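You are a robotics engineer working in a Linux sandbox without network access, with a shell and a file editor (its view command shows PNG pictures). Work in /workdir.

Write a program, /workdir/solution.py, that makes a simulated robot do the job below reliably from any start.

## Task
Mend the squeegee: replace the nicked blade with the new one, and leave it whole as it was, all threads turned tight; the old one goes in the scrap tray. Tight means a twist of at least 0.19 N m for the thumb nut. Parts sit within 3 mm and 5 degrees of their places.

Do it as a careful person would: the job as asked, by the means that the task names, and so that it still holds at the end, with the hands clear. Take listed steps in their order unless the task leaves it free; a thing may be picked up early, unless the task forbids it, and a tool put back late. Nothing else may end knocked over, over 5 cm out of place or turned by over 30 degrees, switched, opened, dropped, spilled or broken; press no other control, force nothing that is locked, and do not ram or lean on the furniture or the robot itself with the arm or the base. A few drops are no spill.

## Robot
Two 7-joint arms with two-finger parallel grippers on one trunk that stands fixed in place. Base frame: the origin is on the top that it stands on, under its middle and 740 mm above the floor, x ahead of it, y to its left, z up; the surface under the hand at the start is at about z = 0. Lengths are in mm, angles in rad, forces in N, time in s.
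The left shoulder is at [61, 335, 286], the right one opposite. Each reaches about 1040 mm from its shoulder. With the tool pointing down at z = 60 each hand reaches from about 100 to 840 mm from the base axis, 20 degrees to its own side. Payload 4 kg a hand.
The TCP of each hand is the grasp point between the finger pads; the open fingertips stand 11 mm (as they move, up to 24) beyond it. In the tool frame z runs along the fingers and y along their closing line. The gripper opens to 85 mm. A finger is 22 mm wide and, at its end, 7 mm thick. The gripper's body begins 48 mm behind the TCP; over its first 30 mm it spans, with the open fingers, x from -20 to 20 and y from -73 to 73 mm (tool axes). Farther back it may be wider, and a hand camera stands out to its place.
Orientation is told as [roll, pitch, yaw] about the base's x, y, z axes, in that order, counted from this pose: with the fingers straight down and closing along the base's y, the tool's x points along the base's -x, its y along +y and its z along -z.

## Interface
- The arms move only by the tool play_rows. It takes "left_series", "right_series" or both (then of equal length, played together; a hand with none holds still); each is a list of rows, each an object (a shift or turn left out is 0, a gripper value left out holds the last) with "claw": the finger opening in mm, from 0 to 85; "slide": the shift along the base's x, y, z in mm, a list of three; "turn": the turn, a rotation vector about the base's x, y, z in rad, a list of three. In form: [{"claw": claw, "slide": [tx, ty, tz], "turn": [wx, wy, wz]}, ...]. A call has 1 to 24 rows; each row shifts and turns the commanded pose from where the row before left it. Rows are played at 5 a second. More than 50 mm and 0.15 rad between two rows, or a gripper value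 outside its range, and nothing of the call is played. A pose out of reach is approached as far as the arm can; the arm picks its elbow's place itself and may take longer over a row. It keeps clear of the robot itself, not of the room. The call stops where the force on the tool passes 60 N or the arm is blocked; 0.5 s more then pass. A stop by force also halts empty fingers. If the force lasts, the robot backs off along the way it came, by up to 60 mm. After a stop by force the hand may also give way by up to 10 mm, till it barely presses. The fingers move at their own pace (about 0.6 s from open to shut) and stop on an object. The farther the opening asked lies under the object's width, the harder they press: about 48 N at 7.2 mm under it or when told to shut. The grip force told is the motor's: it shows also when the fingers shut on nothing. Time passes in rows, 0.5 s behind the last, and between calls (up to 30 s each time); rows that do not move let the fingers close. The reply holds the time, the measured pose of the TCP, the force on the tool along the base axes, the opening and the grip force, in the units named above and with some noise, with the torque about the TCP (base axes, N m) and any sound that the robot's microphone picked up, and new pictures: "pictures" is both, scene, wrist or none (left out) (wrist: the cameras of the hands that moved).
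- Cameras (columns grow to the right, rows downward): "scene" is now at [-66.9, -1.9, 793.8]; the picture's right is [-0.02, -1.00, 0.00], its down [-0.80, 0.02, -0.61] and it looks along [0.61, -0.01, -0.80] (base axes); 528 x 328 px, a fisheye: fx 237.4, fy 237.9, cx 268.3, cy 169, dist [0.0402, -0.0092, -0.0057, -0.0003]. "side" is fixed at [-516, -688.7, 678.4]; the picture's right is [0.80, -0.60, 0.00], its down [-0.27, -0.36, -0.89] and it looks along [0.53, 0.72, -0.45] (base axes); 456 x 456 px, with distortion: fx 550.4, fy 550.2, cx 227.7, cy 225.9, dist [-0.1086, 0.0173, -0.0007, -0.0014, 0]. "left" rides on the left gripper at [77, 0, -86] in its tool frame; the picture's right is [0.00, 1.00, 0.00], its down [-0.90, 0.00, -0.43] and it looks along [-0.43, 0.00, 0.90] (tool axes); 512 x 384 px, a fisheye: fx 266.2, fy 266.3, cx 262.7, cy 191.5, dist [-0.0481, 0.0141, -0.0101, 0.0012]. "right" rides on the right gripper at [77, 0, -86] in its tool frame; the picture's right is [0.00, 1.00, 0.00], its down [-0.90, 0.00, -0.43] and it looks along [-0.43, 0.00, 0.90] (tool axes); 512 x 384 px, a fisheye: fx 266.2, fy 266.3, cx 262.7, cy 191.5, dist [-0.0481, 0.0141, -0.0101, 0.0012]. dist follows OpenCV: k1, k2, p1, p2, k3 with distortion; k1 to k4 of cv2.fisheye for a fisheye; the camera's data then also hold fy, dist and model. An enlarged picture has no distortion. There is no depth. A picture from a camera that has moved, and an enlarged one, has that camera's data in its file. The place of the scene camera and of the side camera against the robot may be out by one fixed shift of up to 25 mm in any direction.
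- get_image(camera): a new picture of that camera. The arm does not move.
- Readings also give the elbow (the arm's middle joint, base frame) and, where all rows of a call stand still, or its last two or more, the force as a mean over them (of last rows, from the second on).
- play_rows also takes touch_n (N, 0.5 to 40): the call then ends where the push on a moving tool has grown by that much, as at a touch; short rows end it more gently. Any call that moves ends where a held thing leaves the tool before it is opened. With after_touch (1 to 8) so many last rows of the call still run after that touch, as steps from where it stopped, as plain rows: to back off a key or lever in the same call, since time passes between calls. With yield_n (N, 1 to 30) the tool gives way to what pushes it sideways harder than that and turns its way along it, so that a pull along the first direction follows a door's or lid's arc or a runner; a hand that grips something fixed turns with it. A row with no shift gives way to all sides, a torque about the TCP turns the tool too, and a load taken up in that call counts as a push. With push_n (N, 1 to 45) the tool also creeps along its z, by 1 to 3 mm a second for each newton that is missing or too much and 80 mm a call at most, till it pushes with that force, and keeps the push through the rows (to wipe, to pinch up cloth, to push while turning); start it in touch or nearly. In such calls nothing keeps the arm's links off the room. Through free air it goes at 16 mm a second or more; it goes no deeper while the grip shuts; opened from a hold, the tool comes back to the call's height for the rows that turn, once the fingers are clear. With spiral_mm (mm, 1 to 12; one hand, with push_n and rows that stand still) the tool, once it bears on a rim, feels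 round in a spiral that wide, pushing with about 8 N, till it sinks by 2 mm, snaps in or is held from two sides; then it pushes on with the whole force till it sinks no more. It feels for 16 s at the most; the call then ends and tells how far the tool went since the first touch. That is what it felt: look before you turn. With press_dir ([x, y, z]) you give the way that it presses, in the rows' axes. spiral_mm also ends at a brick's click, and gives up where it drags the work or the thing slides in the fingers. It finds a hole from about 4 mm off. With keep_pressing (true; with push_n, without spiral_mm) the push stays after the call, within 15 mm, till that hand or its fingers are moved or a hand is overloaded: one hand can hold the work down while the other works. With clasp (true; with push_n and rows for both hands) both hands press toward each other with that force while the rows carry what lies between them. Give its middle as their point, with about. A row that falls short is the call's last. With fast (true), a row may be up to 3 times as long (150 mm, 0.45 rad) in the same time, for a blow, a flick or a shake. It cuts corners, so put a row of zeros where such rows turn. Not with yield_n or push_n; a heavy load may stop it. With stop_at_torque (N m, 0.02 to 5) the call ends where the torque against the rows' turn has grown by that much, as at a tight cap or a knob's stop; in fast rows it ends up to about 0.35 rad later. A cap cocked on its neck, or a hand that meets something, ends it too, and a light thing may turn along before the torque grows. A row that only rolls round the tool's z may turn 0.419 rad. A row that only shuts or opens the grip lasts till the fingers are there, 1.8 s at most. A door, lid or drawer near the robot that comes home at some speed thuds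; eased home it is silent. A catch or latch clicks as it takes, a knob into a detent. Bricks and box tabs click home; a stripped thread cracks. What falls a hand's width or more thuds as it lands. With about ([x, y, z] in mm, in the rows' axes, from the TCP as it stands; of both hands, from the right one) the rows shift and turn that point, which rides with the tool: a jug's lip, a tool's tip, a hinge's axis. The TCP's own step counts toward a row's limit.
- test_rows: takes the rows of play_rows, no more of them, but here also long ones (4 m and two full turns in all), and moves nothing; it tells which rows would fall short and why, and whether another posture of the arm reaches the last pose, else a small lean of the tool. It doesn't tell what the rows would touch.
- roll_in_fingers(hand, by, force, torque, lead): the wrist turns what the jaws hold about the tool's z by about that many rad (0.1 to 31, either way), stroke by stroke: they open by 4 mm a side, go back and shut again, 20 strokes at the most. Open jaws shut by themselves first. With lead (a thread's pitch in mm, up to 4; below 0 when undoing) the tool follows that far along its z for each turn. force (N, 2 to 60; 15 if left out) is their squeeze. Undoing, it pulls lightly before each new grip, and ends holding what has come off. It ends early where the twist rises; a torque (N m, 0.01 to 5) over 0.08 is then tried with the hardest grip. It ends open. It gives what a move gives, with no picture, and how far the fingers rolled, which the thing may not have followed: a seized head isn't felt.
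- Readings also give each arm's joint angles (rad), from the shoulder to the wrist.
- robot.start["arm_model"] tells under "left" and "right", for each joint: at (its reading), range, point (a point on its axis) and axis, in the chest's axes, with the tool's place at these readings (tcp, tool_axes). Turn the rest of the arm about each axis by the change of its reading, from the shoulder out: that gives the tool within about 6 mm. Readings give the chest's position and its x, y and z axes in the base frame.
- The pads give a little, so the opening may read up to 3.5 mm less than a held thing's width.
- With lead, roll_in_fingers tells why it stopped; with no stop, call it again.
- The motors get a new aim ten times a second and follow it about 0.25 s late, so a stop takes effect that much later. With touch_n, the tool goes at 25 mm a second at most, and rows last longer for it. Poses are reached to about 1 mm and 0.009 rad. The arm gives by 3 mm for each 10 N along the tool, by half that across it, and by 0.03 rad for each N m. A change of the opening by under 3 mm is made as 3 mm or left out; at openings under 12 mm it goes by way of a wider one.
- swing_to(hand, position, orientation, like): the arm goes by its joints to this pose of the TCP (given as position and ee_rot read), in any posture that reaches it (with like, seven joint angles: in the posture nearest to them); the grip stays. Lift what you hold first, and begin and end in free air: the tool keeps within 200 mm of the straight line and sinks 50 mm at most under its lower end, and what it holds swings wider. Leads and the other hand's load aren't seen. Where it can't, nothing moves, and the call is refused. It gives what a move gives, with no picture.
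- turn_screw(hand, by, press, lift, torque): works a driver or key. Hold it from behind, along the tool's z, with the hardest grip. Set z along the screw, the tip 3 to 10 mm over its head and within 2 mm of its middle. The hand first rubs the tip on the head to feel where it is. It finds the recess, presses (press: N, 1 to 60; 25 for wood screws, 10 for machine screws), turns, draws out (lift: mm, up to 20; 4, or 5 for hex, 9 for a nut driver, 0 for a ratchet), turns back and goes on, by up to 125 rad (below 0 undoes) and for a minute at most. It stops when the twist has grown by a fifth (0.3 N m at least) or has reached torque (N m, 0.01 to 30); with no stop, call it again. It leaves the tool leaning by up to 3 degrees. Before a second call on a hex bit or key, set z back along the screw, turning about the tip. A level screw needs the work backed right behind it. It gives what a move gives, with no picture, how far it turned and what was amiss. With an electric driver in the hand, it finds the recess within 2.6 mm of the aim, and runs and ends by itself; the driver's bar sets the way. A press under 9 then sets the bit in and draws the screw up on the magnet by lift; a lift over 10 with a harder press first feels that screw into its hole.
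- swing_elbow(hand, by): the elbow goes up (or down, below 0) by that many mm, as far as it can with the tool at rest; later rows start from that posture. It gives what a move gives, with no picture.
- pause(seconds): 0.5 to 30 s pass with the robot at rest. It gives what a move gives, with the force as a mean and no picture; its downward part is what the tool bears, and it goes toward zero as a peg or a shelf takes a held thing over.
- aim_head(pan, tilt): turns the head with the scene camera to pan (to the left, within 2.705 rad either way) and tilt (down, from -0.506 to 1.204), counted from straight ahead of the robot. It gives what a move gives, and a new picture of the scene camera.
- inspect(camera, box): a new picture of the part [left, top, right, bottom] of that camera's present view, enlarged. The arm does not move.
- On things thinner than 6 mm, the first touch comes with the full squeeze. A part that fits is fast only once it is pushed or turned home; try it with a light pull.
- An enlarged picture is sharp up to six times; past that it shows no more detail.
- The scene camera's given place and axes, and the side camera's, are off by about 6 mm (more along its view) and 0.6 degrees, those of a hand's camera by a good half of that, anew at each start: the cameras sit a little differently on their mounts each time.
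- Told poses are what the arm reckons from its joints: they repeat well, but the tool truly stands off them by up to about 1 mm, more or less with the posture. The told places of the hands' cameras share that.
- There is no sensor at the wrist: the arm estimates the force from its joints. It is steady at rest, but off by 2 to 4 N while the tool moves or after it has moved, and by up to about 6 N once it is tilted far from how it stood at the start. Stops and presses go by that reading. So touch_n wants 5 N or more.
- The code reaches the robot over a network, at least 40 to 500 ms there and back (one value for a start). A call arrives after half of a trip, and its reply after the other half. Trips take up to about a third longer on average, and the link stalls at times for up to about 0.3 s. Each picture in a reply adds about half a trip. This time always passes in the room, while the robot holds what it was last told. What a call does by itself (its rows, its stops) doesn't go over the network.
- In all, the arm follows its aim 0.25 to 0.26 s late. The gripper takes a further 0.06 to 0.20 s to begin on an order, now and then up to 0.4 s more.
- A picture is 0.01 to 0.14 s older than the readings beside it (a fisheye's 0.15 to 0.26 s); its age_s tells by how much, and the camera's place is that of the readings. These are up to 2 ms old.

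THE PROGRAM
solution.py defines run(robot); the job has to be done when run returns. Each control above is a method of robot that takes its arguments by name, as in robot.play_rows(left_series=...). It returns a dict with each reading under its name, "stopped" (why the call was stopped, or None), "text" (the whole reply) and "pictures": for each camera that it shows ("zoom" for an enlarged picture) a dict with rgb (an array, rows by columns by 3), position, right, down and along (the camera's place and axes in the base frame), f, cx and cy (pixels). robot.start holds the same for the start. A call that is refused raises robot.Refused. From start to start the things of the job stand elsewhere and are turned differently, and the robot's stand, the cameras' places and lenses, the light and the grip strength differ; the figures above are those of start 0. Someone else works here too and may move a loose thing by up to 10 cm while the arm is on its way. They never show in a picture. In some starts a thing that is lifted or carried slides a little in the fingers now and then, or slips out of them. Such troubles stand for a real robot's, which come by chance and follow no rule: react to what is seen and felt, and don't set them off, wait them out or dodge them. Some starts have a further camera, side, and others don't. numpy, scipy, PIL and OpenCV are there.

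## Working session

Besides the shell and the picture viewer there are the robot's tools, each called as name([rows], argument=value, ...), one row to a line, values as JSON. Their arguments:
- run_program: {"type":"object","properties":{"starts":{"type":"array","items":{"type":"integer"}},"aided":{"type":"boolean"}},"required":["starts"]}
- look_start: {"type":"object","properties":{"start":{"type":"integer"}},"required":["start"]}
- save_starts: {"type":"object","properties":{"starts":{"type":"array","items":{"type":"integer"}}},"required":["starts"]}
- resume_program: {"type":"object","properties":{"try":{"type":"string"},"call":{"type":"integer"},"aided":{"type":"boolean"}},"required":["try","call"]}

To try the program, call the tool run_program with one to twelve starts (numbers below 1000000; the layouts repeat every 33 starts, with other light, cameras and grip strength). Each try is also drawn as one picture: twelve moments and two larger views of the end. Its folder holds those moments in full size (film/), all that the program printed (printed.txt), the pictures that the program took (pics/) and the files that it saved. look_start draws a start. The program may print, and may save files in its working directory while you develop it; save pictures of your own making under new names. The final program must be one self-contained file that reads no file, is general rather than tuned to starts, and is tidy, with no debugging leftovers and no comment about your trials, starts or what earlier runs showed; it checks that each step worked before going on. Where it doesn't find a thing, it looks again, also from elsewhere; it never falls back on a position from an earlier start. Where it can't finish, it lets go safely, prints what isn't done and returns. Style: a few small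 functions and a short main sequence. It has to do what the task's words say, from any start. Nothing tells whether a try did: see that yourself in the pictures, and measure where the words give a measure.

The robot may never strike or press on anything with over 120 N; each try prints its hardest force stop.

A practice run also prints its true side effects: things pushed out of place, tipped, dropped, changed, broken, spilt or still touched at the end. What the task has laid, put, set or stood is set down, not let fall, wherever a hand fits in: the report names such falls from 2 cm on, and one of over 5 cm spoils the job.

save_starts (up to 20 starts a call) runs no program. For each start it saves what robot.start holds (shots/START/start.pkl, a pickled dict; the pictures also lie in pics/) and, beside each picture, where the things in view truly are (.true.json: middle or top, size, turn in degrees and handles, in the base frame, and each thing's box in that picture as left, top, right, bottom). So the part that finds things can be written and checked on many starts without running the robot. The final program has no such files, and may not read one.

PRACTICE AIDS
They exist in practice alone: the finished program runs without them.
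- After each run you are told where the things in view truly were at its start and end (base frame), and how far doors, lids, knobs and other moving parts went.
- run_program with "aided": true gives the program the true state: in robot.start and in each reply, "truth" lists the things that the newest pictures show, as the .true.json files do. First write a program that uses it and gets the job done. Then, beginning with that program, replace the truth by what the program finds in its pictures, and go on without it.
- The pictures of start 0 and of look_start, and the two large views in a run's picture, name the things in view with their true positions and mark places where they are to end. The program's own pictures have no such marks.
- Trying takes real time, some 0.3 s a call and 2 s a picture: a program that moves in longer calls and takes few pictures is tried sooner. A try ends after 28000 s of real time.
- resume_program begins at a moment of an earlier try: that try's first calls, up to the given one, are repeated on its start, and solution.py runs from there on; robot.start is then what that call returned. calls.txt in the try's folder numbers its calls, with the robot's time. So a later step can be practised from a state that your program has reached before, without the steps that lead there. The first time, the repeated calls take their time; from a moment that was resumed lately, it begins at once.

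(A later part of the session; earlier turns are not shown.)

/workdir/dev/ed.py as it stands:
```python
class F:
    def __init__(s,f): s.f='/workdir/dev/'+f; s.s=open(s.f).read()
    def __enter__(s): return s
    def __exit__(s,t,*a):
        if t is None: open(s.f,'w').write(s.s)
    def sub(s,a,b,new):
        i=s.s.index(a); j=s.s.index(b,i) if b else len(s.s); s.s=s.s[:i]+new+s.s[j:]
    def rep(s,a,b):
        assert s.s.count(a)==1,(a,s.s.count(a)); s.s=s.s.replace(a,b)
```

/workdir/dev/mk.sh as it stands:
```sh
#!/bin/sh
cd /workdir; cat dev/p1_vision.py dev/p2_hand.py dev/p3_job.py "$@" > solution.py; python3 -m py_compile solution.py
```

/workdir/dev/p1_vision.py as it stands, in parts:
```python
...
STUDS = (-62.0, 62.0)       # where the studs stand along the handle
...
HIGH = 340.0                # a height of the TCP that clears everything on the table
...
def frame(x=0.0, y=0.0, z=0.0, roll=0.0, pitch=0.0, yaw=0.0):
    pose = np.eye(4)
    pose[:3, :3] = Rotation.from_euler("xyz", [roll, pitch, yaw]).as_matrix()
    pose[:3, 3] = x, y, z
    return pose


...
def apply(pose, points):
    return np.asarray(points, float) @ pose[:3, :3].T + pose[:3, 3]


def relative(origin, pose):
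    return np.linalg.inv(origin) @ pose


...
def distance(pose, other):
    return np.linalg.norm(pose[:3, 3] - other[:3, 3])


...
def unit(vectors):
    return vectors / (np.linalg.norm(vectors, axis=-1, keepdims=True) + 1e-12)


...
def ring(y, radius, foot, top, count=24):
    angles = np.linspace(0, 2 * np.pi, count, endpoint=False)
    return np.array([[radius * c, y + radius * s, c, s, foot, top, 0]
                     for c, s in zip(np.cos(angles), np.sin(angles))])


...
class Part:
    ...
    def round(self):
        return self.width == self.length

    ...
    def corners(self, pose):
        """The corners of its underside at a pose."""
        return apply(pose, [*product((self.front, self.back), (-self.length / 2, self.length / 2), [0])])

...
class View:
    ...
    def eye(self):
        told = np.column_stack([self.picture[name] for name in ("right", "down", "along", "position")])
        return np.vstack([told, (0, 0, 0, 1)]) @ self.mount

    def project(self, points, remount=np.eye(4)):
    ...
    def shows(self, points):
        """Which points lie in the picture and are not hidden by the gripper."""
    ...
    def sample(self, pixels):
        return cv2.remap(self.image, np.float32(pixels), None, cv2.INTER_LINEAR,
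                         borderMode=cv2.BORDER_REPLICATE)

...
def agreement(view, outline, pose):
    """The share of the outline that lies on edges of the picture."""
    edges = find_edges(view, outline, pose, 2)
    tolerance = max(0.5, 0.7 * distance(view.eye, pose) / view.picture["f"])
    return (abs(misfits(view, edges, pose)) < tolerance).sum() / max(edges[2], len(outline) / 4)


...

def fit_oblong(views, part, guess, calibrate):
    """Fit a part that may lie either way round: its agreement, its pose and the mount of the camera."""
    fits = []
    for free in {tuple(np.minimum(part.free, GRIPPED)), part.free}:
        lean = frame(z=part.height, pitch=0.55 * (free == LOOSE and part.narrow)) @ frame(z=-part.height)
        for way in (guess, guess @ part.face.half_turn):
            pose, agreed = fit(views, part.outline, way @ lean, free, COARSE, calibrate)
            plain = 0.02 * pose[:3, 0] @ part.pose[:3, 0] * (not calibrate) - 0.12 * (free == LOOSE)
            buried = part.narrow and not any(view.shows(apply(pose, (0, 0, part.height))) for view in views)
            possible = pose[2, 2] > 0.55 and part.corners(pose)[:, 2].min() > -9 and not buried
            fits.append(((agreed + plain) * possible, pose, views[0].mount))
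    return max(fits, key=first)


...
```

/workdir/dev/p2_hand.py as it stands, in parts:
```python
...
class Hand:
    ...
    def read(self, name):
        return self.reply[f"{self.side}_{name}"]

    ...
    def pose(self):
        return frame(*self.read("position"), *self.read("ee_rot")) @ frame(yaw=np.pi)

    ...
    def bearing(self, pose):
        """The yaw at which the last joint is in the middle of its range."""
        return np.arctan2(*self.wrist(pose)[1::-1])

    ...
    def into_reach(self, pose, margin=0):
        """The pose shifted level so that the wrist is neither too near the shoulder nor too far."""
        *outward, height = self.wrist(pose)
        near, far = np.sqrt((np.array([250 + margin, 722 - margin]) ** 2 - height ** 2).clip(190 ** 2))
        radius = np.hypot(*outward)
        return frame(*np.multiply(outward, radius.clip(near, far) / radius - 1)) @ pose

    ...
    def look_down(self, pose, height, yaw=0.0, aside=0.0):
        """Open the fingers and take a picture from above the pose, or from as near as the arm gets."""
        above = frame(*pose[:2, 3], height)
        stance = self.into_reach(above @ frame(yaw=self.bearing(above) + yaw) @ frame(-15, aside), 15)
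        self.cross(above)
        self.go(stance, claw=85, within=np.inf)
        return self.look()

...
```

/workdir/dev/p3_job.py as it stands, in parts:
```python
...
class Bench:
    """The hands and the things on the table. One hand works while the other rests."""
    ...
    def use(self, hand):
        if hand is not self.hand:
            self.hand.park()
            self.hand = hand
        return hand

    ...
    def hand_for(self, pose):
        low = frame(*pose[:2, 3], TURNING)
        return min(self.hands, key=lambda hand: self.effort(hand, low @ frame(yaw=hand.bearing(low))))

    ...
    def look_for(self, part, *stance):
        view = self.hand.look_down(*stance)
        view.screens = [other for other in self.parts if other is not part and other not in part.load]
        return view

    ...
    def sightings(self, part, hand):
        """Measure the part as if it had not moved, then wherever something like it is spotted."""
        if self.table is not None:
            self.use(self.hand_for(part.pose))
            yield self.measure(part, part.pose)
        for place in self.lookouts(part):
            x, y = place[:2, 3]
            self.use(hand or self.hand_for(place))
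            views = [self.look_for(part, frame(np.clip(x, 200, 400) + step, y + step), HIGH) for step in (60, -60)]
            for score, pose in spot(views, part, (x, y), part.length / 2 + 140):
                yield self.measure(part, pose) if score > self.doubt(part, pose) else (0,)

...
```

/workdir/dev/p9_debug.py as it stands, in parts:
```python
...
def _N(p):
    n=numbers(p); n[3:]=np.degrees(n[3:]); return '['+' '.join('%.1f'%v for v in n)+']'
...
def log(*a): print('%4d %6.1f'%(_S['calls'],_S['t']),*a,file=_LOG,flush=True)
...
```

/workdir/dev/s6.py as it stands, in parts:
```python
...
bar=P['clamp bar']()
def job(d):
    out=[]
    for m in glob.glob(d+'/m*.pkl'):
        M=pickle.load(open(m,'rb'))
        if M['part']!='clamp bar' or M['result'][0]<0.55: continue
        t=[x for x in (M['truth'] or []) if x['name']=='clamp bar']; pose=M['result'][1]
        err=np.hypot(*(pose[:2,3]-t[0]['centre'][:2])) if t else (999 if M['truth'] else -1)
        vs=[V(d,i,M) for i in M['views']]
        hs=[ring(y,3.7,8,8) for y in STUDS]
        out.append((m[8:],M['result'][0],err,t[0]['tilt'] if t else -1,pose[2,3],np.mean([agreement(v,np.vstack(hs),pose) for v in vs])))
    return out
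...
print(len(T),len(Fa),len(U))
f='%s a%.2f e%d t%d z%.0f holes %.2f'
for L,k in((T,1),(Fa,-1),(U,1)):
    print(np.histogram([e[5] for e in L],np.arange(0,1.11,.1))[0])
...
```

```bash
cd /workdir/dev; python3 - <<'EOF'
s=open('s6.py').read()
s=s.replace("for v in vs])))","for v in vs]),[round(float(unit(relative(pose,v.eye)[:3,3])[2]),2) for v in vs],[round(float(agreement(v,np.vstack(hs),pose)),2) for v in vs],[dark(v,pose) for v in vs]))")
s=s.replace("def job(d):","""def dark(v,pose):
    o=[]
    for y in STUDS:
        pts=apply(pose,[ring(y,r,8,8)[:,[0,1,4]] for r in(2,7)])
        a,b=v.sample(v.project(pts)).mean(-1)
        o.append(round(float(np.percentile(b,20)-a.mean()),2) if v.shows(pts).all() else None)
    return o
def job(d):""")
s=s.replace("holes %.2f'","holes %.2f %s %s %s'")
s=s[:s.index("for L,k in")]+"""
for e in sorted(Fa,key=lambda e:e[0])[::2]: print(f%e)
best=lambda e:max([x for r in e[8] for x in r if x is not None],default=-9)
print('true')
for e in sorted(T+U,key=best)[:14]: print(f%e)
print('false')
for e in sorted(Fa,key=best)[-8:]: print(f%e)
"""
open('s6.py','w').write(s)
EOF
python3 s6.py
```

```text
359 54 175
032_start110/m100.pkl a0.59 e379 t90 z20 holes 0.73 [0.31, 0.04] [0.46, 1.0] [[-0.01, -0.31], [-0.03, -0.06]]
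032_start110/m110.pkl a0.73 e381 t90 z32 holes 0.78 [0.29, 0.0] [0.6, 0.96] [[-0.13, -0.17], [-0.05, -0.06]]
032_start110/m117.pkl a0.77 e382 t90 z29 holes 0.81 [0.03, 0.24] [1.0, 0.62] [[-0.03, -0.01], [-0.2, -0.19]]
032_start110/m128.pkl a0.57 e377 t90 z16 holes 0.74 [0.32, 0.05] [0.48, 1.0] [[-0.05, -0.39], [-0.04, -0.04]]
032_start110/m142.pkl a0.58 e381 t90 z20 holes 0.65 [0.31, 0.04] [0.29, 1.0] [[-0.26, -0.01], [-0.07, 0.0]]
032_start113/m097.pkl a0.56 e267 t90 z35 holes 0.73 [0.04, 0.41] [1.0, 0.46] [[0.0, 0.02], [0.0, -0.04]]
032_start113/m199.pkl a0.59 e592 t90 z0 holes 0.73 [0.01, 0.35] [1.0, 0.46] [[-0.05, -0.02], [-0.62, -0.12]]
032_start113/m207.pkl a0.76 e590 t90 z-4 holes 0.77 [0.0, 0.33] [0.98, 0.56] [[-0.01, -0.1], [-0.6, -0.52]]
032_start113/m217.pkl a0.75 e590 t90 z-5 holes 0.80 [0.0, 0.33] [0.98, 0.62] [[-0.07, -0.09], [-0.62, -0.61]]
032_start96/m137.pkl a0.89 e37 t0 z-4 holes 0.00 [0.97, 0.97] [0.0, 0.0] [[None, None], [None, None]]
032_start96/m147.pkl a0.87 e37 t0 z-5 holes 0.00 [0.96, 0.97] [0.0, 0.0] [[None, None], [None, None]]
032_start96/m157.pkl a0.86 e41 t0 z1 holes 0.00 [0.98, 0.93] [0.0, 0.0] [[None, None], [None, None]]
032_start96/m167.pkl a0.86 e37 t0 z-5 holes 0.00 [0.96, 0.97] [0.0, 0.0] [[None, None], [None, None]]
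033_start141/m056.pkl a0.78 e58 t0 z-48 holes 0.25 [0.97, 0.96] [0.5, 0.0] [[None, None], [None, None]]
033_start96/m060.pkl a0.77 e36 t0 z5 holes 0.00 [0.96, 0.98] [0.0, 0.0] [[None, None], [None, None]]
033_start96/m166.pkl a0.64 e38 t0 z1 holes 0.16 [0.97, 0.96] [0.25, 0.07] [[None, None], [None, None]]
044_start16/m323.pkl a0.67 e115 t90 z8 holes 0.57 [0.57, 0.52] [0.5, 0.65] [[-0.1, -0.08], [-0.06, -0.13]]
044_start16/m577.pkl a0.57 e116 t90 z13 holes 0.44 [0.58, 0.52] [0.35, 0.52] [[-0.09, -0.05], [-0.06, -0.09]]
044_start3/m353.pkl a0.63 e358 t90 z7 holes 0.48 [0.79, 0.79] [0.46, 0.5] [[-0.1, -0.07], [-0.12, -0.07]]
044_start9/m958.pkl a0.61 e353 t90 z37 holes 0.64 [0.33, 0.29] [0.69, 0.58] [[-0.05, -0.03], [-0.09, -0.08]]
058_start16/m070.pkl a0.67 e41 t0 z0 holes 0.04 [0.97, 0.97] [0.07, 0.0] [[None, None], [None, None]]
058_start3/m081.pkl a0.82 e30 t0 z-0 holes 0.00 [0.97, 0.97] [0.0, 0.0] [[None, None], [None, None]]
058_start9/m060.pkl a0.58 e374 t32 z32 holes 0.59 [0.34, 0.3] [0.56, 0.62] [[-0.06, -0.04], [-0.05, -0.06]]
060_start3/m135.pkl a0.82 e381 t39 z25 holes 0.99 [-0.01, 0.1] [1.0, 0.98] [[-0.03, -0.05], [-0.09, -0.08]]
060_start3/m151.pkl a0.79 e385 t39 z25 holes 0.95 [-0.01, 0.09] [0.98, 0.92] [[-0.04, -0.05], [-0.04, -0.02]]
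060_start3/m167.pkl a0.83 e387 t39 z26 holes 0.99 [-0.02, 0.08] [1.0, 0.98] [[-0.03, -0.08], [-0.03, -0.0]]
060_start3/m183.pkl a0.79 e387 t39 z27 holes 0.99 [-0.02, 0.08] [0.98, 1.0] [[-0.04, -0.02], [-0.04, -0.03]]
true
033_start110/m084.pkl a0.61 e4 t52 z-1 holes 0.30 [0.97, 0.96] [0.5, 0.1] [[None, None], [None, None]]
063_start16/m014.pkl a0.78 e5 t53 z9 holes 0.62 [0.69, 0.6] [0.62, 0.62] [[-0.0, -0.01], [-0.02, -0.04]]
060_start16/m164.pkl a0.60 e5 t53 z12 holes 0.47 [0.69, 0.61] [0.46, 0.48] [[0.02, 0.0], [-0.05, 0.0]]
054_start22/m087.pkl a0.56 e2 t37 z29 holes 0.12 [0.86, 0.76] [0.12, 0.12] [[0.33, 0.33], [0.19, 0.16]]
033_start110/m089.pkl a0.61 e4 t52 z9 holes 0.33 [0.84, 0.62] [0.21, 0.46] [[0.36, 0.21], [-0.03, -0.03]]
036_start226/m069.pkl a0.89 e-1 t-1 z20 holes 0.64 [0.96, 0.96] [0.65, 0.62] [[0.43, 0.35], [0.11, 0.35]]
036_start226/m040.pkl a0.91 e-1 t-1 z20 holes 0.69 [0.96, 0.96] [0.67, 0.71] [[0.44, 0.38], [0.25, 0.43]]
060_start16/m133.pkl a0.93 e0 t0 z21 holes 0.72 [0.96, 0.96] [0.75, 0.69] [[0.34, 0.43], [0.12, 0.45]]
061_start3/m031.pkl a0.90 e1 t0 z19 holes 0.64 [0.96, 0.96] [0.5, 0.77] [[0.26, -0.07], [0.45, 0.37]]
054_start16/m040.pkl a0.91 e0 t0 z20 holes 0.73 [0.96, 0.96] [0.69, 0.77] [[0.24, 0.45], [0.2, 0.46]]
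035_start214/m040.pkl a0.93 e-1 t-1 z21 holes 0.75 [0.96, 0.96] [0.73, 0.77] [[0.25, 0.46], [0.29, 0.41]]
037_start244/m040.pkl a0.88 e-1 t-1 z21 holes 0.60 [0.96, 0.96] [0.5, 0.71] [[0.23, -0.19], [0.46, 0.38]]
035_start214/m072.pkl a0.91 e-1 t-1 z20 holes 0.75 [0.96, 0.96] [0.81, 0.69] [[0.47, 0.41], [0.39, 0.48]]
035_start219/m068.pkl a0.91 e-1 t-1 z21 holes 0.70 [0.96, 0.96] [0.81, 0.58] [[0.48, 0.48], [0.07, 0.27]]
false
032_start113/m109.pkl a0.66 e260 t90 z34 holes 0.65 [0.44, 0.04] [0.29, 1.0] [[-0.18, -0.06], [-0.03, -0.01]]
032_start113/m212.pkl a0.75 e590 t90 z-5 holes 0.82 [0.0, 0.33] [1.0, 0.65] [[-0.01, -0.04], [-0.58, -0.66]]
060_start3/m132.pkl a0.71 e381 t39 z24 holes 0.96 [-0.0, 0.1] [0.94, 0.98] [[-0.01, -0.06], [-0.05, -0.07]]
032_start110/m142.pkl a0.58 e381 t90 z20 holes 0.65 [0.31, 0.04] [0.29, 1.0] [[-0.26, -0.01], [-0.07, 0.0]]
060_start3/m167.pkl a0.83 e387 t39 z26 holes 0.99 [-0.02, 0.08] [1.0, 0.98] [[-0.03, -0.08], [-0.03, -0.0]]
032_start113/m097.pkl a0.56 e267 t90 z35 holes 0.73 [0.04, 0.41] [1.0, 0.46] [[0.0, 0.02], [0.0, -0.04]]
044_start3/m340.pkl a0.63 e336 t90 z41 holes 0.65 [0.94, 0.94] [0.65, 0.65] [[-0.09, 0.02], [-0.08, 0.0]]
044_start3/m739.pkl a0.57 e339 t90 z23 holes 0.64 [0.98, 0.98] [0.5, 0.77] [[-0.01, 0.05], [-0.01, 0.09]]
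```

```bash
cd /workdir/dev; python3 - <<'EOF'
from ed import F
with F('p1_vision.py') as f:
    f.rep('''def fit_oblong(views, part, guess, calibrate):
    """Fit a part that may lie either way round: its agreement, its pose and the mount of the camera."""''',
'''def shows_hole(view, pose):
    """Whether the view shows the dark spot of a hole at this pose."""
    circles = apply(pose, [ring(0, radius, 0, 0)[:, [0, 1, 4]] for radius in (2, 7)])
    inside, around = view.sample(view.project(circles)).mean(-1)
    return view.shows(circles).all() and inside.mean() < np.percentile(around, 20) - 0.15


def fit_oblong(views, part, guess, calibrate):
    """Fit a part that may lie either way round: its agreement, its pose and the mount of the camera.

    Any pair of long edges looks like a narrow plate, so that has to show one of its holes as well.
    """''')
    f.sub('''            buried = ''','''            fits.append''','''            pierced = any(shows_hole(view, pose @ frame(0, y, part.height)) for view, y in product(views, STUDS))
            possible = pose[2, 2] > 0.55 and part.corners(pose)[:, 2].min() > -9 and (pierced or not part.narrow)
''')
with F('p2_hand.py') as f:
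    f.rep('''        above = frame(*pose[:2, 3], height)
        stance = self.into_reach(above @ frame(yaw=self.bearing(above) + yaw) @ frame(-15, aside), 15)''',
'''        above, ahead = frame(*pose[:2, 3], height), max(-15, height - 280)     # the camera looks backward
        stance = self.into_reach(above @ frame(yaw=self.bearing(above) + yaw) @ frame(ahead, aside), 15)''')
with F('p3_job.py') as f:
    f.rep('''            self.use(hand or self.hand_for(place))
            views = [self.look_for(part, frame(np.clip(x, 200, 400) + step, y + step), HIGH) for step in (60, -60)]
''','''            side = self.use(hand or self.hand_for(place)).sign
            stances = [frame(np.clip(x, 200, 400) + step, y + side * step) for step in (60, -60)]
            views = [self.look_for(part, stance, HIGH) for stance in stances]
''')
EOF
cat > x7.py <<'EOF'

_loc=Bench.locate; _rng=np.random.default_rng(); _cnt={}
def _l(self,part,hand=None):
    loose=self.table is not None and (part is self.handle or distance(part.pose,self.handle.pose@(part.seat if part.seat is not None else np.eye(4)))>20)
    if not loose or _cnt.get(part.name): return _loc(self,part,hand)
    _cnt[part.name]=1; _loc(self,part,hand); true=part.pose.copy()
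    for k in range(4 if part is self.bar else 2):
        while True:
            a=_rng.uniform(0,6.283); p=frame(100*np.cos(a),100*np.sin(a))@true@frame(yaw=_rng.uniform(-.5,.5))
            if 110<p[0,3]<max(350,true[0,3]+5): break
        part.pose=p; n=_S['n']
        try: _loc(self,part,hand); e=distance(part.pose,true)
        except Trouble as t: e=999; print(t)
        log('MOVED',part.name,_N(true),'from',_N(p),'views',_S['n']-n,'err %.1f'%e)
        if e>3: part.pose=true; _loc(self,part,hand)
Bench.locate=_l
EOF
./mk.sh dev/p9_debug.py dev/x7.py; awk 'length>118' p[123]_[vhj]*.py
```

```text
(no output)
```

run_program(starts=[300,297,311,306,328,327,313,317], aided=true)

```text
start 300: the program ran to its end; ended at 2328 s after 1064 calls; force stops 0; side effects: none; picture: runs/067_start300/film.png
truly, at the start (base frame, mm): squeegee handle middle [232.0, 20.0, 18.0], turned -110.0 degrees; new blade middle [270.0, 279.0, 17.0], turned -123.0 degrees; clamp bar middle [201.0, 31.0, 25.0], turned -110.0 degrees; thumb nut middle [222.0, 89.0, 36.0], turned -110.0 degrees; thumb nut middle [180.0, -27.0, 36.0], turned -110.0 degrees; nicked blade middle [188.0, 36.0, 16.0], turned -110.0 degrees; scrap top [222.0, -299.0, 4.0], turned -102.0 degrees; leaflet middle [581.0, -21.0, 133.0], turned -96.0 degrees; blade rest middle [270.0, 279.0, 6.0], turned -123.0 degrees; scrap tray middle [222.0, -299.0, 15.0], turned -102.0 degrees
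truly, at the end (base frame, mm): squeegee handle middle [232.0, 23.0, 18.0], turned -111.0 degrees; new blade middle [190.0, 40.0, 16.0], turned -111.0 degrees; clamp bar middle [202.0, 35.0, 25.0], turned -112.0 degrees; thumb nut middle [224.0, 93.0, 36.0], turned 91.0 degrees; thumb nut middle [179.0, -23.0, 36.0], turned 74.0 degrees; nicked blade middle [222.0, -299.0, 9.0], turned -102.0 degrees; scrap top [222.0, -299.0, 4.0], turned -102.0 degrees; cloud piece middle [344.0, -883.0, 12.0], turned -78.0 degrees; headland piece middle [232.0, -875.0, 12.0], turned -73.0 degrees; relief ink tin middle [620.0, -712.0, 35.0], turned -84.0 degrees; sky piece middle [330.0, -1004.0, 12.0], turned -99.0 degrees; hull piece middle [220.0, -1012.0, 12.0], turned -104.0 degrees; relief ink tin middle [640.0, -832.0, 28.0], turned -67.0 degrees
The first nut resists with 0.39 N m.
The second nut resists with 0.35 N m.

start 297: the program ran to its end; ended at 2386 s after 1197 calls; force stops 0; side effects: none; picture: runs/067_start297/film.png
truly, at the start (base frame, mm): squeegee handle middle [223.0, 203.0, 18.0], turned -64.0 degrees; new blade middle [242.0, 537.0, 17.0], turned -124.0 degrees; clamp bar middle [194.0, 189.0, 25.0], turned -64.0 degrees; thumb nut middle [167.0, 245.0, 36.0], turned -64.0 degrees; thumb nut middle [221.0, 133.0, 36.0], turned -64.0 degrees; nicked blade middle [182.0, 183.0, 16.0], turned -64.0 degrees; scrap top [171.0, -88.0, 4.0], turned -77.0 degrees; blade rest middle [242.0, 537.0, 6.0], turned -124.0 degrees; leaflet middle [495.0, 228.0, 133.0], turned -83.0 degrees; scrap tray middle [171.0, -88.0, 15.0], turned -77.0 degrees
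truly, at the end (base frame, mm): squeegee handle middle [222.0, 205.0, 18.0], turned -65.0 degrees; new blade middle [180.0, 185.0, 16.0], turned -65.0 degrees; clamp bar middle [191.0, 191.0, 25.0], turned -65.0 degrees; thumb nut middle [166.0, 247.0, 36.0], turned 155.0 degrees; thumb nut middle [218.0, 135.0, 36.0], turned 168.0 degrees; nicked blade middle [169.0, -89.0, 9.0], turned -76.0 degrees; scrap top [171.0, -88.0, 4.0], turned -77.0 degrees; sky piece middle [329.0, -804.0, 12.0], turned -99.0 degrees; cloud piece middle [344.0, -683.0, 12.0], turned -78.0 degrees; headland piece middle [232.0, -675.0, 12.0], turned -73.0 degrees; hull piece middle [219.0, -812.0, 12.0], turned -104.0 degrees; blade rest middle [242.0, 537.0, 6.0], turned -124.0 degrees; relief ink tin middle [640.0, -632.0, 28.0], turned -67.0 degrees
Setback: something is in the fingers' way at the clamp bar.
The first nut resists with 0.31 N m.
The second nut resists with 0.30 N m.

start 311: the program ran to its end; ended at 2317 s after 1147 calls; force stops 0; side effects: none; picture: runs/067_start311/film.png
truly, at the start (base frame, mm): squeegee handle middle [239.0, 215.0, 18.0], turned -99.0 degrees; new blade middle [198.0, 501.0, 17.0], turned -117.0 degrees; clamp bar middle [206.0, 220.0, 25.0], turned -99.0 degrees; thumb nut middle [216.0, 281.0, 36.0], turned -99.0 degrees; thumb nut middle [197.0, 158.0, 36.0], turned -99.0 degrees; nicked blade middle [194.0, 222.0, 16.0], turned -99.0 degrees; scrap top [185.0, -90.0, 4.0], turned -81.0 degrees; leaflet middle [477.0, 146.0, 133.0], turned -76.0 degrees; blade rest middle [198.0, 501.0, 6.0], turned -117.0 degrees; scrap tray middle [185.0, -90.0, 15.0], turned -81.0 degrees
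truly, at the end (base frame, mm): squeegee handle middle [240.0, 218.0, 18.0], turned -99.0 degrees; new blade middle [194.0, 225.0, 16.0], turned -100.0 degrees; clamp bar middle [207.0, 224.0, 25.0], turned -99.0 degrees; thumb nut middle [218.0, 284.0, 36.0], turned 95.0 degrees; thumb nut middle [198.0, 162.0, 36.0], turned 108.0 degrees; nicked blade middle [187.0, -91.0, 9.0], turned -81.0 degrees; scrap top [185.0, -90.0, 4.0], turned -81.0 degrees; sky piece middle [329.0, -804.0, 12.0], turned -99.0 degrees; cloud piece middle [344.0, -683.0, 12.0], turned -78.0 degrees; headland piece middle [232.0, -675.0, 12.0], turned -73.0 degrees; hull piece middle [219.0, -812.0, 12.0], turned -104.0 degrees; blade rest middle [198.0, 501.0, 6.0], turned -117.0 degrees; relief ink tin middle [640.0, -632.0, 28.0], turned -67.0 degrees
Setback: the new blade does not go down to its place.
Setback: the new blade is not in the fingers.
The first nut resists with 0.25 N m.
The second nut resists with 0.26 N m.

start 306: the program ran to its end; ended at 2134 s after 930 calls; force stops 0; side effects: none; picture: runs/067_start306/film.png
truly, at the start (base frame, mm): squeegee handle middle [412.0, 136.0, 18.0], turned -97.0 degrees; new blade middle [180.0, 216.0, 17.0], turned -79.0 degrees; clamp bar middle [379.0, 140.0, 25.0], turned -97.0 degrees; thumb nut middle [387.0, 202.0, 36.0], turned -97.0 degrees; thumb nut middle [372.0, 78.0, 36.0], turned -97.0 degrees; nicked blade middle [366.0, 142.0, 16.0], turned -97.0 degrees; scrap top [201.0, -132.0, 4.0], turned 156.0 degrees; leaflet middle [605.0, 43.0, 133.0], turned -89.0 degrees; scrap tray middle [201.0, -132.0, 15.0], turned 156.0 degrees; blade rest middle [180.0, 216.0, 6.0], turned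 -79.0 degrees
truly, at the end (base frame, mm): squeegee handle middle [414.0, 143.0, 18.0], turned -98.0 degrees; new blade middle [368.0, 149.0, 16.0], turned -99.0 degrees; clamp bar middle [381.0, 147.0, 25.0], turned -98.0 degrees; thumb nut middle [390.0, 209.0, 36.0], turned 100.0 degrees; thumb nut middle [372.0, 86.0, 36.0], turned 109.0 degrees; nicked blade middle [201.0, -130.0, 9.0], turned -24.0 degrees; scrap top [201.0, -132.0, 4.0], turned 156.0 degrees; cloud piece middle [344.0, -883.0, 12.0], turned -78.0 degrees; headland piece middle [232.0, -875.0, 12.0], turned -73.0 degrees; relief ink tin middle [620.0, -712.0, 35.0], turned -84.0 degrees; sky piece middle [329.0, -1004.0, 12.0], turned -99.0 degrees; hull piece middle [219.0, -1012.0, 12.0], turned -104.0 degrees; relief ink tin middle [640.0, -832.0, 28.0], turned -67.0 degrees
The first nut resists with 0.29 N m.
The second nut resists with 0.32 N m.

start 328: the program ran to its end; ended at 2120 s after 933 calls; force stops 0; side effects: none; picture: runs/067_start328/film.png
truly, at the start (base frame, mm): squeegee handle middle [156.0, 56.0, 18.0], turned -103.0 degrees; new blade middle [281.0, 394.0, 17.0], turned -66.0 degrees; clamp bar middle [124.0, 64.0, 25.0], turned -103.0 degrees; thumb nut middle [138.0, 124.0, 36.0], turned -103.0 degrees; thumb nut middle [110.0, 3.0, 36.0], turned -103.0 degrees; nicked blade middle [111.0, 67.0, 16.0], turned -103.0 degrees; scrap top [273.0, -232.0, 4.0], turned -102.0 degrees; leaflet middle [521.0, -16.0, 133.0], turned -93.0 degrees; blade rest middle [281.0, 394.0, 6.0], turned -66.0 degrees; scrap tray middle [273.0, -232.0, 15.0], turned -102.0 degrees
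truly, at the end (base frame, mm): squeegee handle middle [157.0, 58.0, 18.0], turned -104.0 degrees; new blade middle [112.0, 69.0, 16.0], turned -104.0 degrees; clamp bar middle [124.0, 67.0, 25.0], turned -104.0 degrees; thumb nut middle [140.0, 126.0, 36.0], turned 86.0 degrees; thumb nut middle [110.0, 6.0, 36.0], turned 86.0 degrees; nicked blade middle [273.0, -231.0, 9.0], turned -102.0 degrees; scrap top [273.0, -232.0, 4.0], turned -102.0 degrees; cloud piece middle [294.0, -833.0, 12.0], turned -78.0 degrees; headland piece middle [182.0, -825.0, 12.0], turned -73.0 degrees; relief ink tin middle [570.0, -662.0, 35.0], turned -84.0 degrees; sky piece middle [279.0, -954.0, 12.0], turned -99.0 degrees; relief ink tin middle [590.0, -782.0, 28.0], turned -67.0 degrees; hull piece middle [169.0, -962.0, 12.0], turned -104.0 degrees
The first nut resists with 0.25 N m.
The second nut resists with 0.30 N m.

start 327: the program ran to its end; ended at 2335 s after 955 calls; force stops 0; side effects: none; picture: runs/067_start327/film.png
truly, at the start (base frame, mm): squeegee handle middle [323.0, 52.0, 18.0], turned -147.0 degrees; new blade middle [164.0, 321.0, 17.0], turned -92.0 degrees; clamp bar middle [305.0, 80.0, 25.0], turned -147.0 degrees; thumb nut middle [357.0, 114.0, 36.0], turned -147.0 degrees; thumb nut middle [253.0, 46.0, 36.0], turned -147.0 degrees; nicked blade middle [298.0, 91.0, 16.0], turned -147.0 degrees; scrap top [345.0, -233.0, 4.0], turned -114.0 degrees; leaflet middle [593.0, 76.0, 133.0], turned -92.0 degrees; scrap tray middle [345.0, -233.0, 15.0], turned -114.0 degrees; screen ink pot middle [620.0, -388.0, 65.0], turned -102.0 degrees; blade rest middle [164.0, 321.0, 6.0], turned -92.0 degrees
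truly, at the end (base frame, mm): squeegee handle middle [323.0, 58.0, 18.0], turned -148.0 degrees; new blade middle [299.0, 97.0, 16.0], turned -148.0 degrees; clamp bar middle [307.0, 86.0, 25.0], turned -148.0 degrees; thumb nut middle [358.0, 119.0, 36.0], turned 11.0 degrees; thumb nut middle [253.0, 53.0, 36.0], turned 2.0 degrees; nicked blade middle [347.0, -234.0, 9.0], turned -114.0 degrees; scrap top [345.0, -233.0, 4.0], turned -114.0 degrees; cloud piece middle [344.0, -783.0, 12.0], turned -78.0 degrees; headland piece middle [232.0, -775.0, 12.0], turned -73.0 degrees; sky piece middle [330.0, -904.0, 12.0], turned -99.0 degrees; hull piece middle [220.0, -912.0, 12.0], turned -104.0 degrees; relief ink tin middle [620.0, -612.0, 35.0], turned -84.0 degrees; relief ink tin middle [640.0, -732.0, 28.0], turned -67.0 degrees
Setback: the nicked blade is not in the fingers.
The first nut resists with 0.26 N m.
The second nut resists with 0.32 N m.

start 313: the program ran to its end; ended at 2249 s after 1120 calls; force stops 0; side effects: none; picture: runs/067_start313/film.png
truly, at the start (base frame, mm): squeegee handle middle [301.0, 48.0, 18.0], turned -17.0 degrees; new blade middle [307.0, 305.0, 17.0], turned -100.0 degrees; clamp bar middle [292.0, 16.0, 25.0], turned -17.0 degrees; thumb nut middle [232.0, 35.0, 36.0], turned -17.0 degrees; thumb nut middle [351.0, -2.0, 36.0], turned -17.0 degrees; nicked blade middle [288.0, 4.0, 16.0], turned -17.0 degrees; scrap top [301.0, -349.0, 4.0], turned -112.0 degrees; leaflet middle [544.0, -46.0, 133.0], turned -93.0 degrees; blade rest middle [307.0, 305.0, 6.0], turned -100.0 degrees; scrap tray middle [301.0, -349.0, 15.0], turned -112.0 degrees; screen ink pot middle [620.0,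 -488.0, 65.0], turned -102.0 degrees
truly, at the end (base frame, mm): squeegee handle middle [302.0, 48.0, 18.0], turned -17.0 degrees; new blade middle [289.0, 4.0, 16.0], turned -17.0 degrees; clamp bar middle [293.0, 17.0, 25.0], turned -17.0 degrees; thumb nut middle [234.0, 35.0, 36.0], turned -87.0 degrees; thumb nut middle [352.0, -1.0, 36.0], turned -105.0 degrees; nicked blade middle [300.0, -349.0, 9.0], turned -112.0 degrees; scrap top [301.0, -349.0, 4.0], turned -112.0 degrees; cloud piece middle [344.0, -883.0, 12.0], turned -78.0 degrees; headland piece middle [232.0, -875.0, 12.0], turned -73.0 degrees; relief ink tin middle [620.0, -712.0, 35.0], turned -84.0 degrees; sky piece middle [329.0, -1004.0, 12.0], turned -99.0 degrees; relief ink tin middle [640.0, -832.0, 28.0], turned -67.0 degrees; hull piece middle [219.0, -1012.0, 12.0], turned -104.0 degrees
The first nut resists with 0.35 N m.
The second nut resists with 0.29 N m.

start 317: the program ran to its end; ended at 3099 s after 1352 calls; force stops 0; side effects: none; picture: runs/067_start317/film.png
truly, at the start (base frame, mm): squeegee handle middle [219.0, -26.0, 18.0], turned -92.0 degrees; new blade middle [164.0, 259.0, 17.0], turned -82.0 degrees; clamp bar middle [186.0, -25.0, 25.0], turned -92.0 degrees; thumb nut middle [189.0, 37.0, 36.0], turned -92.0 degrees; thumb nut middle [184.0, -87.0, 36.0], turned -92.0 degrees; nicked blade middle [173.0, -25.0, 16.0], turned -92.0 degrees; scrap top [324.0, -377.0, 4.0], turned -101.0 degrees; leaflet middle [480.0, 21.0, 133.0], turned -85.0 degrees; scrap tray middle [324.0, -377.0, 15.0], turned -101.0 degrees; screen ink pot middle [620.0, -538.0, 65.0], turned -102.0 degrees
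truly, at the end (base frame, mm): squeegee handle middle [219.0, -28.0, 18.0], turned -91.0 degrees; new blade middle [173.0, -27.0, 16.0], turned -92.0 degrees; clamp bar middle [186.0, -28.0, 25.0], turned -92.0 degrees; thumb nut middle [188.0, 34.0, 36.0], turned 128.0 degrees; thumb nut middle [185.0, -90.0, 36.0], turned 120.0 degrees; nicked blade middle [324.0, -378.0, 9.0], turned -101.0 degrees; scrap top [324.0, -377.0, 4.0], turned -101.0 degrees; cloud piece middle [344.0, -933.0, 12.0], turned -78.0 degrees; headland piece middle [233.0, -925.0, 12.0], turned -73.0 degrees; relief ink tin middle [620.0, -762.0, 35.0], turned -84.0 degrees; screen ink pot middle [620.0, -538.0, 65.0], turned -102.0 degrees
The first nut resists with 0.32 N m.
The second nut resists with 0.27 N m.
```

```bash
cd /workdir/runs; grep -H MOVED 067_*/log.txt | python3 -c "
import sys,re,collections
H=collections.defaultdict(list)
for l in sys.stdin:
    m=re.search(r'start(\d+).*?: *(\d+) .*MOVED (.*?) \[(.*?)\] from \[(.*?)\] views (\d+) err (.*)',l)
    H[m[3]].append(int(m[6]))
    if int(m[6])>12 or float(m[7])>2: print(m.groups())
for k,v in H.items(): print(k,sorted(v))
"; ../dev/lg 067_start297 0 2000 "TROUBLE| swing " 150;  ../dev/lg 067_start311 0 2000 "TROUBLE| swing " 150
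```

```text
('297', '660', 'clamp bar', '356.9 -137.7 -0.5 0.0 0.0 25.3', '307.6 -50.7 -0.5 0.0 0.0 7.4', '23', '0.7')
('300', '642', 'clamp bar', '405.6 156.0 -0.3 0.0 0.0 14.5', '404.6 56.0 -0.3 0.0 0.0 31.4', '15', '1.2')
('300', '945', 'second nut', '132.9 171.8 0.2 0.0 0.0 -20.1', '137.5 271.7 0.2 0.0 0.0 -5.2', '11', '2.2')
('313', '371', 'nicked blade', '311.6 -353.8 4.0 0.0 0.0 -22.3', '211.7 -358.4 4.0 0.0 0.0 -49.9', '6', '6.4')
('313', '601', 'clamp bar', '139.4 170.2 -0.7 0.0 0.0 141.5', '114.6 267.1 -0.7 0.0 0.0 155.7', '27', '0.3')
('313', '734', 'clamp bar', '139.4 170.2 -0.7 0.0 0.0 141.5', '145.8 270.0 -0.7 0.0 0.0 142.8', '27', '0.3')
('317', '437', 'nicked blade', '336.1 -380.1 4.2 0.0 0.0 -10.7', '259.3 -316.1 4.2 0.0 0.0 15.6', '15', '0.5')
('317', '494', 'nicked blade', '336.1 -380.1 4.2 0.0 0.0 -10.7', '272.1 -303.3 4.2 0.0 0.0 9.5', '15', '0.2')
('317', '744', 'clamp bar', '356.4 352.2 -0.5 0.0 0.0 -18.3', '315.3 261.0 -0.5 0.0 0.0 -23.4', '39', '0.2')
('317', '832', 'clamp bar', '356.4 352.2 -0.5 0.0 0.0 -18.3', '257.1 364.0 -0.5 0.0 0.0 -18.1', '25', '0.2')
('317', '961', 'clamp bar', '356.4 352.2 -0.5 0.0 0.0 -18.3', '305.5 266.1 -0.5 0.0 0.0 6.0', '35', '0.5')
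('328', '451', 'new blade', '293.1 398.5 12.2 0.0 0.0 23.6', '196.9 371.0 12.2 0.0 0.0 7.7', '6', '6.3')
handle [6, 6, 6, 6, 6, 6, 6, 6, 6, 6, 6, 6, 6, 6, 6, 6]
scrap tray [6, 6, 6, 6, 6, 6, 6, 6, 6, 6, 6, 6, 6, 6, 11, 11]
nicked blade [6, 6, 6, 6, 6, 6, 6, 6, 6, 6, 6, 6, 6, 6, 15, 15]
new blade [6, 6, 6, 6, 6, 6, 6, 6, 6, 6, 6, 6, 6, 6, 6, 11]
clamp bar [6, 6, 6, 6, 6, 6, 6, 6, 6, 6, 6, 6, 6, 6, 6, 6, 6, 6, 6, 6, 6, 6, 6, 6, 12, 15, 23, 25, 27, 27, 35, 39]
first nut [8, 8, 8, 8, 8, 8, 8, 8, 8, 8, 8, 8, 8, 8, 11, 12]
second nut [8, 8, 8, 8, 8, 8, 8, 8, 8, 8, 8, 8, 8, 8, 11, 11]
7 swing [339.7,-740.6,339.8] [-0.963,0.45,0.021,1.168,-0.009,1.527,-0.021]
354 swing [339.8,739.7,339.6] [-0.96,0.45,0.024,1.169,-0.01,1.525,-0.019]
625 swing [340.3,-739.6,340] [-0.956,0.45,0.031,1.168,-0.016,1.527,-0.019]
720 !!! TROUBLE grasp something is in the fingers' way at the clamp bar
7 swing [340.8,-739.7,340.5] [-0.963,0.449,0.016,1.171,-0.007,1.522,-0.021]
88 swing [340.5,740.8,340] [-0.958,0.45,0.026,1.168,-0.01,1.524,-0.023]
428 swing [339.6,-740.4,340] [-0.972,0.45,0.007,1.171,-0.003,1.524,-0.019]
475 swing [339.5,740,340] [-0.96,0.447,0.023,1.175,-0.007,1.518,-0.023]
542 !!! TROUBLE land the new blade does not go down to its place
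581 !!! TROUBLE grasp the new blade is not in the fingers
586 swing [339.8,740,340] [-0.955,0.443,0.031,1.178,-0.012,1.515,-0.014]
```

```bash
cd /workdir/runs; ../dev/lg 067_start313 352 380 "spot|measure|TRUE" 230; echo; ../dev/lg 067_start328 432 460 "spot|measure|TRUE" 230; echo;  ../dev/lg 067_start317 590 744 "spot|MOVED" 230; echo; ../dev/lg 067_start313 490 601 "spot|MOVED" 230; echo; ../dev/lg 067_start297 560 722 "spot|MOVED|TRUE|TROUB|grasp|feel|fit" 230
```

```text
359 measure nicked blade [211.7 -358.4 4 0 0 -49.9] -> (0.00,[215.4 -371.9 18.9 21.1 -41.9 -58])
365 spot (v078,v079) nicked blade (211.72,-358.44) 250.00 -> ((0.61,[313.9 -353.9 0 0 0 -22]),(0.58,[311.6 -352.9 13 0 0 -22]),(0.51,[315.3 -343.7 28 0 0 -22])) (2.8s)
371 measure nicked blade [313.9 -353.9 0 0 0 -22] -> (1.02,[315.4 -355.5 -0.9 3.4 -0 -21])

439 measure new blade [196.9 371 12.2 0 0 7.7] -> (0.08,[208.4 350.3 35.6 17 0 5])
445 spot (v099,v100) new blade (196.92,370.96) 250.00 -> ((0.36,[294.8 398.1 0 0 0 24]),(0.35,[291.5 399.4 13 0 0 24]),(0.32,[288.2 400.7 28 0 0 24])) (2.7s)
451 measure new blade [294.8 398.1 0 0 0 24] -> (1.02,[293.9 399.7 6.1 -2 -0 23.2])

601 spot (v137,v138) clamp bar (346.11,252.74) 250.00 -> ((0.62,[354.8 352.4 0 0 0 -18]),(0.58,[360.4 345.4 13 0 0 -18]),(0.50,[365.2 343.8 28 0 0 -18]),(0.48,[361.3 345.7 13 0 0 -20])) (3.6s)
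607 MOVED clamp bar [356.4 352.2 -0.5 0 0 -18.3] from [346.1 252.7 -0.5 0 0 -14.9] views 6 err 0.1
627 spot (v143,v144) clamp bar (315.28,261.05) 250.00 -> ((0.42,[289.2 67.4 13 0 0 -4]),(0.42,[328.8 254 13 0 0 -18]),(0.40,[391.3 115.2 28 0 0 8]),(0.39,[388.9 110.4 0 0 0 6])) (3.7s)
645 spot (v149) clamp bar (280.00,0.00) 720 4.00 -> ((0.60,[372 -422.4 0 0 0 -10]),(0.60,[363.7 -414.5 13 0 0 -12]),(0.59,[354.4 -407.1 28 0 0 -10]),(0.54,[383.2 -418.6 13 0 0 -12])) (5.9s)
651 spot (v150,v151) clamp bar (372.05,-422.40) 250.00 -> ((0.62,[290.9 -392.9 28 0 0 -10]),(0.58,[281.1 -391.1 13 0 0 -10]),(0.55,[367.3 -408.6 13 0 0 -12]),(0.47,[363.8 -413 0 0 0 -12])) (3.9s)
685 spot (v160,v161) clamp bar (360.00,240.00) 250.00 -> ((0.43,[292.6 64.3 13 0 0 -4]),(0.42,[388.5 112.3 0 0 0 6]),(0.42,[568.4 177.6 28 0 0 74]),(0.41,[390.7 115 13 0 0 6])) (3.9s)
697 spot (v164,v165) clamp bar (180.00,240.00) 250.00 -> ((0.39,[325.3 258.5 13 0 0 -18]),(0.39,[334.6 289.3 28 0 0 -16]),(0.38,[337.2 291.9 0 0 0 -20]),(0.37,[326.1 260.9 13 0 0 -18])) (3.8s)
732 spot (v174,v175) clamp bar (360.00,480.00) 250.00 -> ((0.41,[386 425.7 28 0 0 -16]),(0.40,[385.6 437.5 0 0 0 -18]),(0.39,[390.5 439.6 13 0 0 -20]),(0.34,[388.7 433 13 0 0 -8])) (3.9s)
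738 spot (v176,v177) clamp bar (180.00,480.00) 250.00 -> ((0.45,[360.3 363.6 13 0 0 -18]),(0.45,[359.6 353.3 0 0 0 -18]),(0.43,[359.6 363.1 13 0 0 -14]),(0.40,[357.1 369.9 28 0 0 -18])) (3.8s)
744 MOVED clamp bar [356.4 352.2 -0.5 0 0 -18.3] from [315.3 261 -0.5 0 0 -23.4] views 39 err 0.2

524 spot (v116,v117) clamp bar (114.55,267.09) 250.00 -> ((0.35,[265.1 132.5 13 0 0 70]),(0.32,[261 135.4 0 0 0 72]),(0.31,[269.2 136.3 13 0 0 70]),(0.29,[271.9 136.1 28 0 0 68])) (3.8s)
554 spot (v126) clamp bar (280.00,0.00) 720 4.00 -> ((0.64,[325.6 -379.4 13 0 0 -24]),(0.64,[320 -372.5 28 0 0 -24]),(0.63,[334.4 -388.7 0 0 0 -22]),(0.60,[336.6 -384.2 13 0 0 -24])) (6.0s)
561 spot (v127,v128) clamp bar (325.65,-379.36) 250.00 -> ((0.60,[255.2 -353.6 13 0 0 -22]),(0.58,[264.4 -357.3 28 0 0 -22]),(0.55,[333 -387.7 13 0 0 -22]),(0.44,[330.2 -392.7 0 0 0 -26])) (3.7s)
595 spot (v137,v138) clamp bar (180.00,240.00) 250.00 -> ((0.60,[138.6 170.8 0 0 0 -38]),(0.57,[145.2 175.2 13 0 0 -38]),(0.50,[144.9 174.8 28 0 0 -40]),(0.48,[142.1 171.2 13 0 0 -38])) (3.8s)
601 MOVED clamp bar [139.4 170.2 -0.7 0 0 141.5] from [114.6 267.1 -0.7 0 0 155.7] views 27 err 0.3

577 spot (v119,v120) clamp bar (284.53,-68.66) 250.00 -> ((0.66,[357.6 -138.7 0 0 0 26]),(0.61,[358.8 -135.4 13 0 0 26]),(0.61,[362.2 -125.3 28 0 0 26]),(0.57,[361 -134.3 13 0 0 26])) (3.9s)
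583 MOVED clamp bar [356.9 -137.7 -0.5 0 0 25.3] from [284.5 -68.7 -0.5 0 0 35.2] views 6 err 0.1
595 spot (v125,v126) clamp bar (307.60,-50.68) 250.00 -> ((0.57,[210 -51.8 13 0 0 14]),(0.56,[215.4 -53 13 0 0 14]),(0.54,[207.6 -52.4 0 0 0 14]),(0.52,[223.3 -53.7 28 0 0 14])) (3.8s)
626 spot (v135) clamp bar (280.00,0.00) 720 4.00 -> ((0.63,[210.1 -116.4 28 0 0 14]),(0.63,[214.9 -119.3 13 0 0 14]),(0.62,[211.1 -70.8 0 0 0 14]),(0.60,[117 -90.1 13 0 0 14])) (6.0s)
636 spot (v136,v137) clamp bar (210.08,-116.37) 250.00 -> ((0.58,[218.6 -98.8 13 0 0 14]),(0.58,[222.1 -101 13 0 0 12]),(0.55,[222.1 -101 28 0 0 12]),(0.53,[357.4 -139.1 0 0 0 26])) (3.6s)
660 MOVED clamp bar [356.9 -137.7 -0.5 0 0 25.3] from [307.6 -50.7 -0.5 0 0 7.4] views 23 err 0.7
672 spot (v148,v149) clamp bar (258.47,-155.46) 250.00 -> ((0.57,[358.2 -137.4 0 0 0 26]),(0.56,[208.8 -49.3 13 0 0 14]),(0.55,[205.7 -51.7 13 0 0 12]),(0.53,[213.4 -61.8 28 0 0 16])) (3.9s)
678 MOVED clamp bar [356.9 -137.7 -0.5 0 0 25.3] from [258.5 -155.5 -0.5 0 0 44.3] views 6 err 0.9
690 spot (v154,v155) clamp bar (311.57,-48.55) 250.00 -> ((0.55,[354.3 -141.8 0 0 0 26]),(0.54,[214 -53.1 13 0 0 16]),(0.52,[520.3 71.2 13 0 0 -56]),(0.51,[220.9 -58.9 28 0 0 16])) (4.0s)
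696 MOVED clamp bar [356.9 -137.7 -0.5 0 0 25.3] from [311.6 -48.5 -0.5 0 0 5.2] views 6 err 1.2
711 >> grasp right clamp bar [0 0 24.8 0 0 90]
718 fit v160 [356.4 -138.7 -0 0 0 25.4] -> ([356.9 -137.9 -0 0 0 25.5],0.76)
719 TRUE clamp bar 369,-229,4 y26 t0
720 feel right [356.9 -137.9 24.8 0 0 115.5] -> 5.62 
720 !!! TROUBLE grasp something is in the fingers' way at the clamp bar
```

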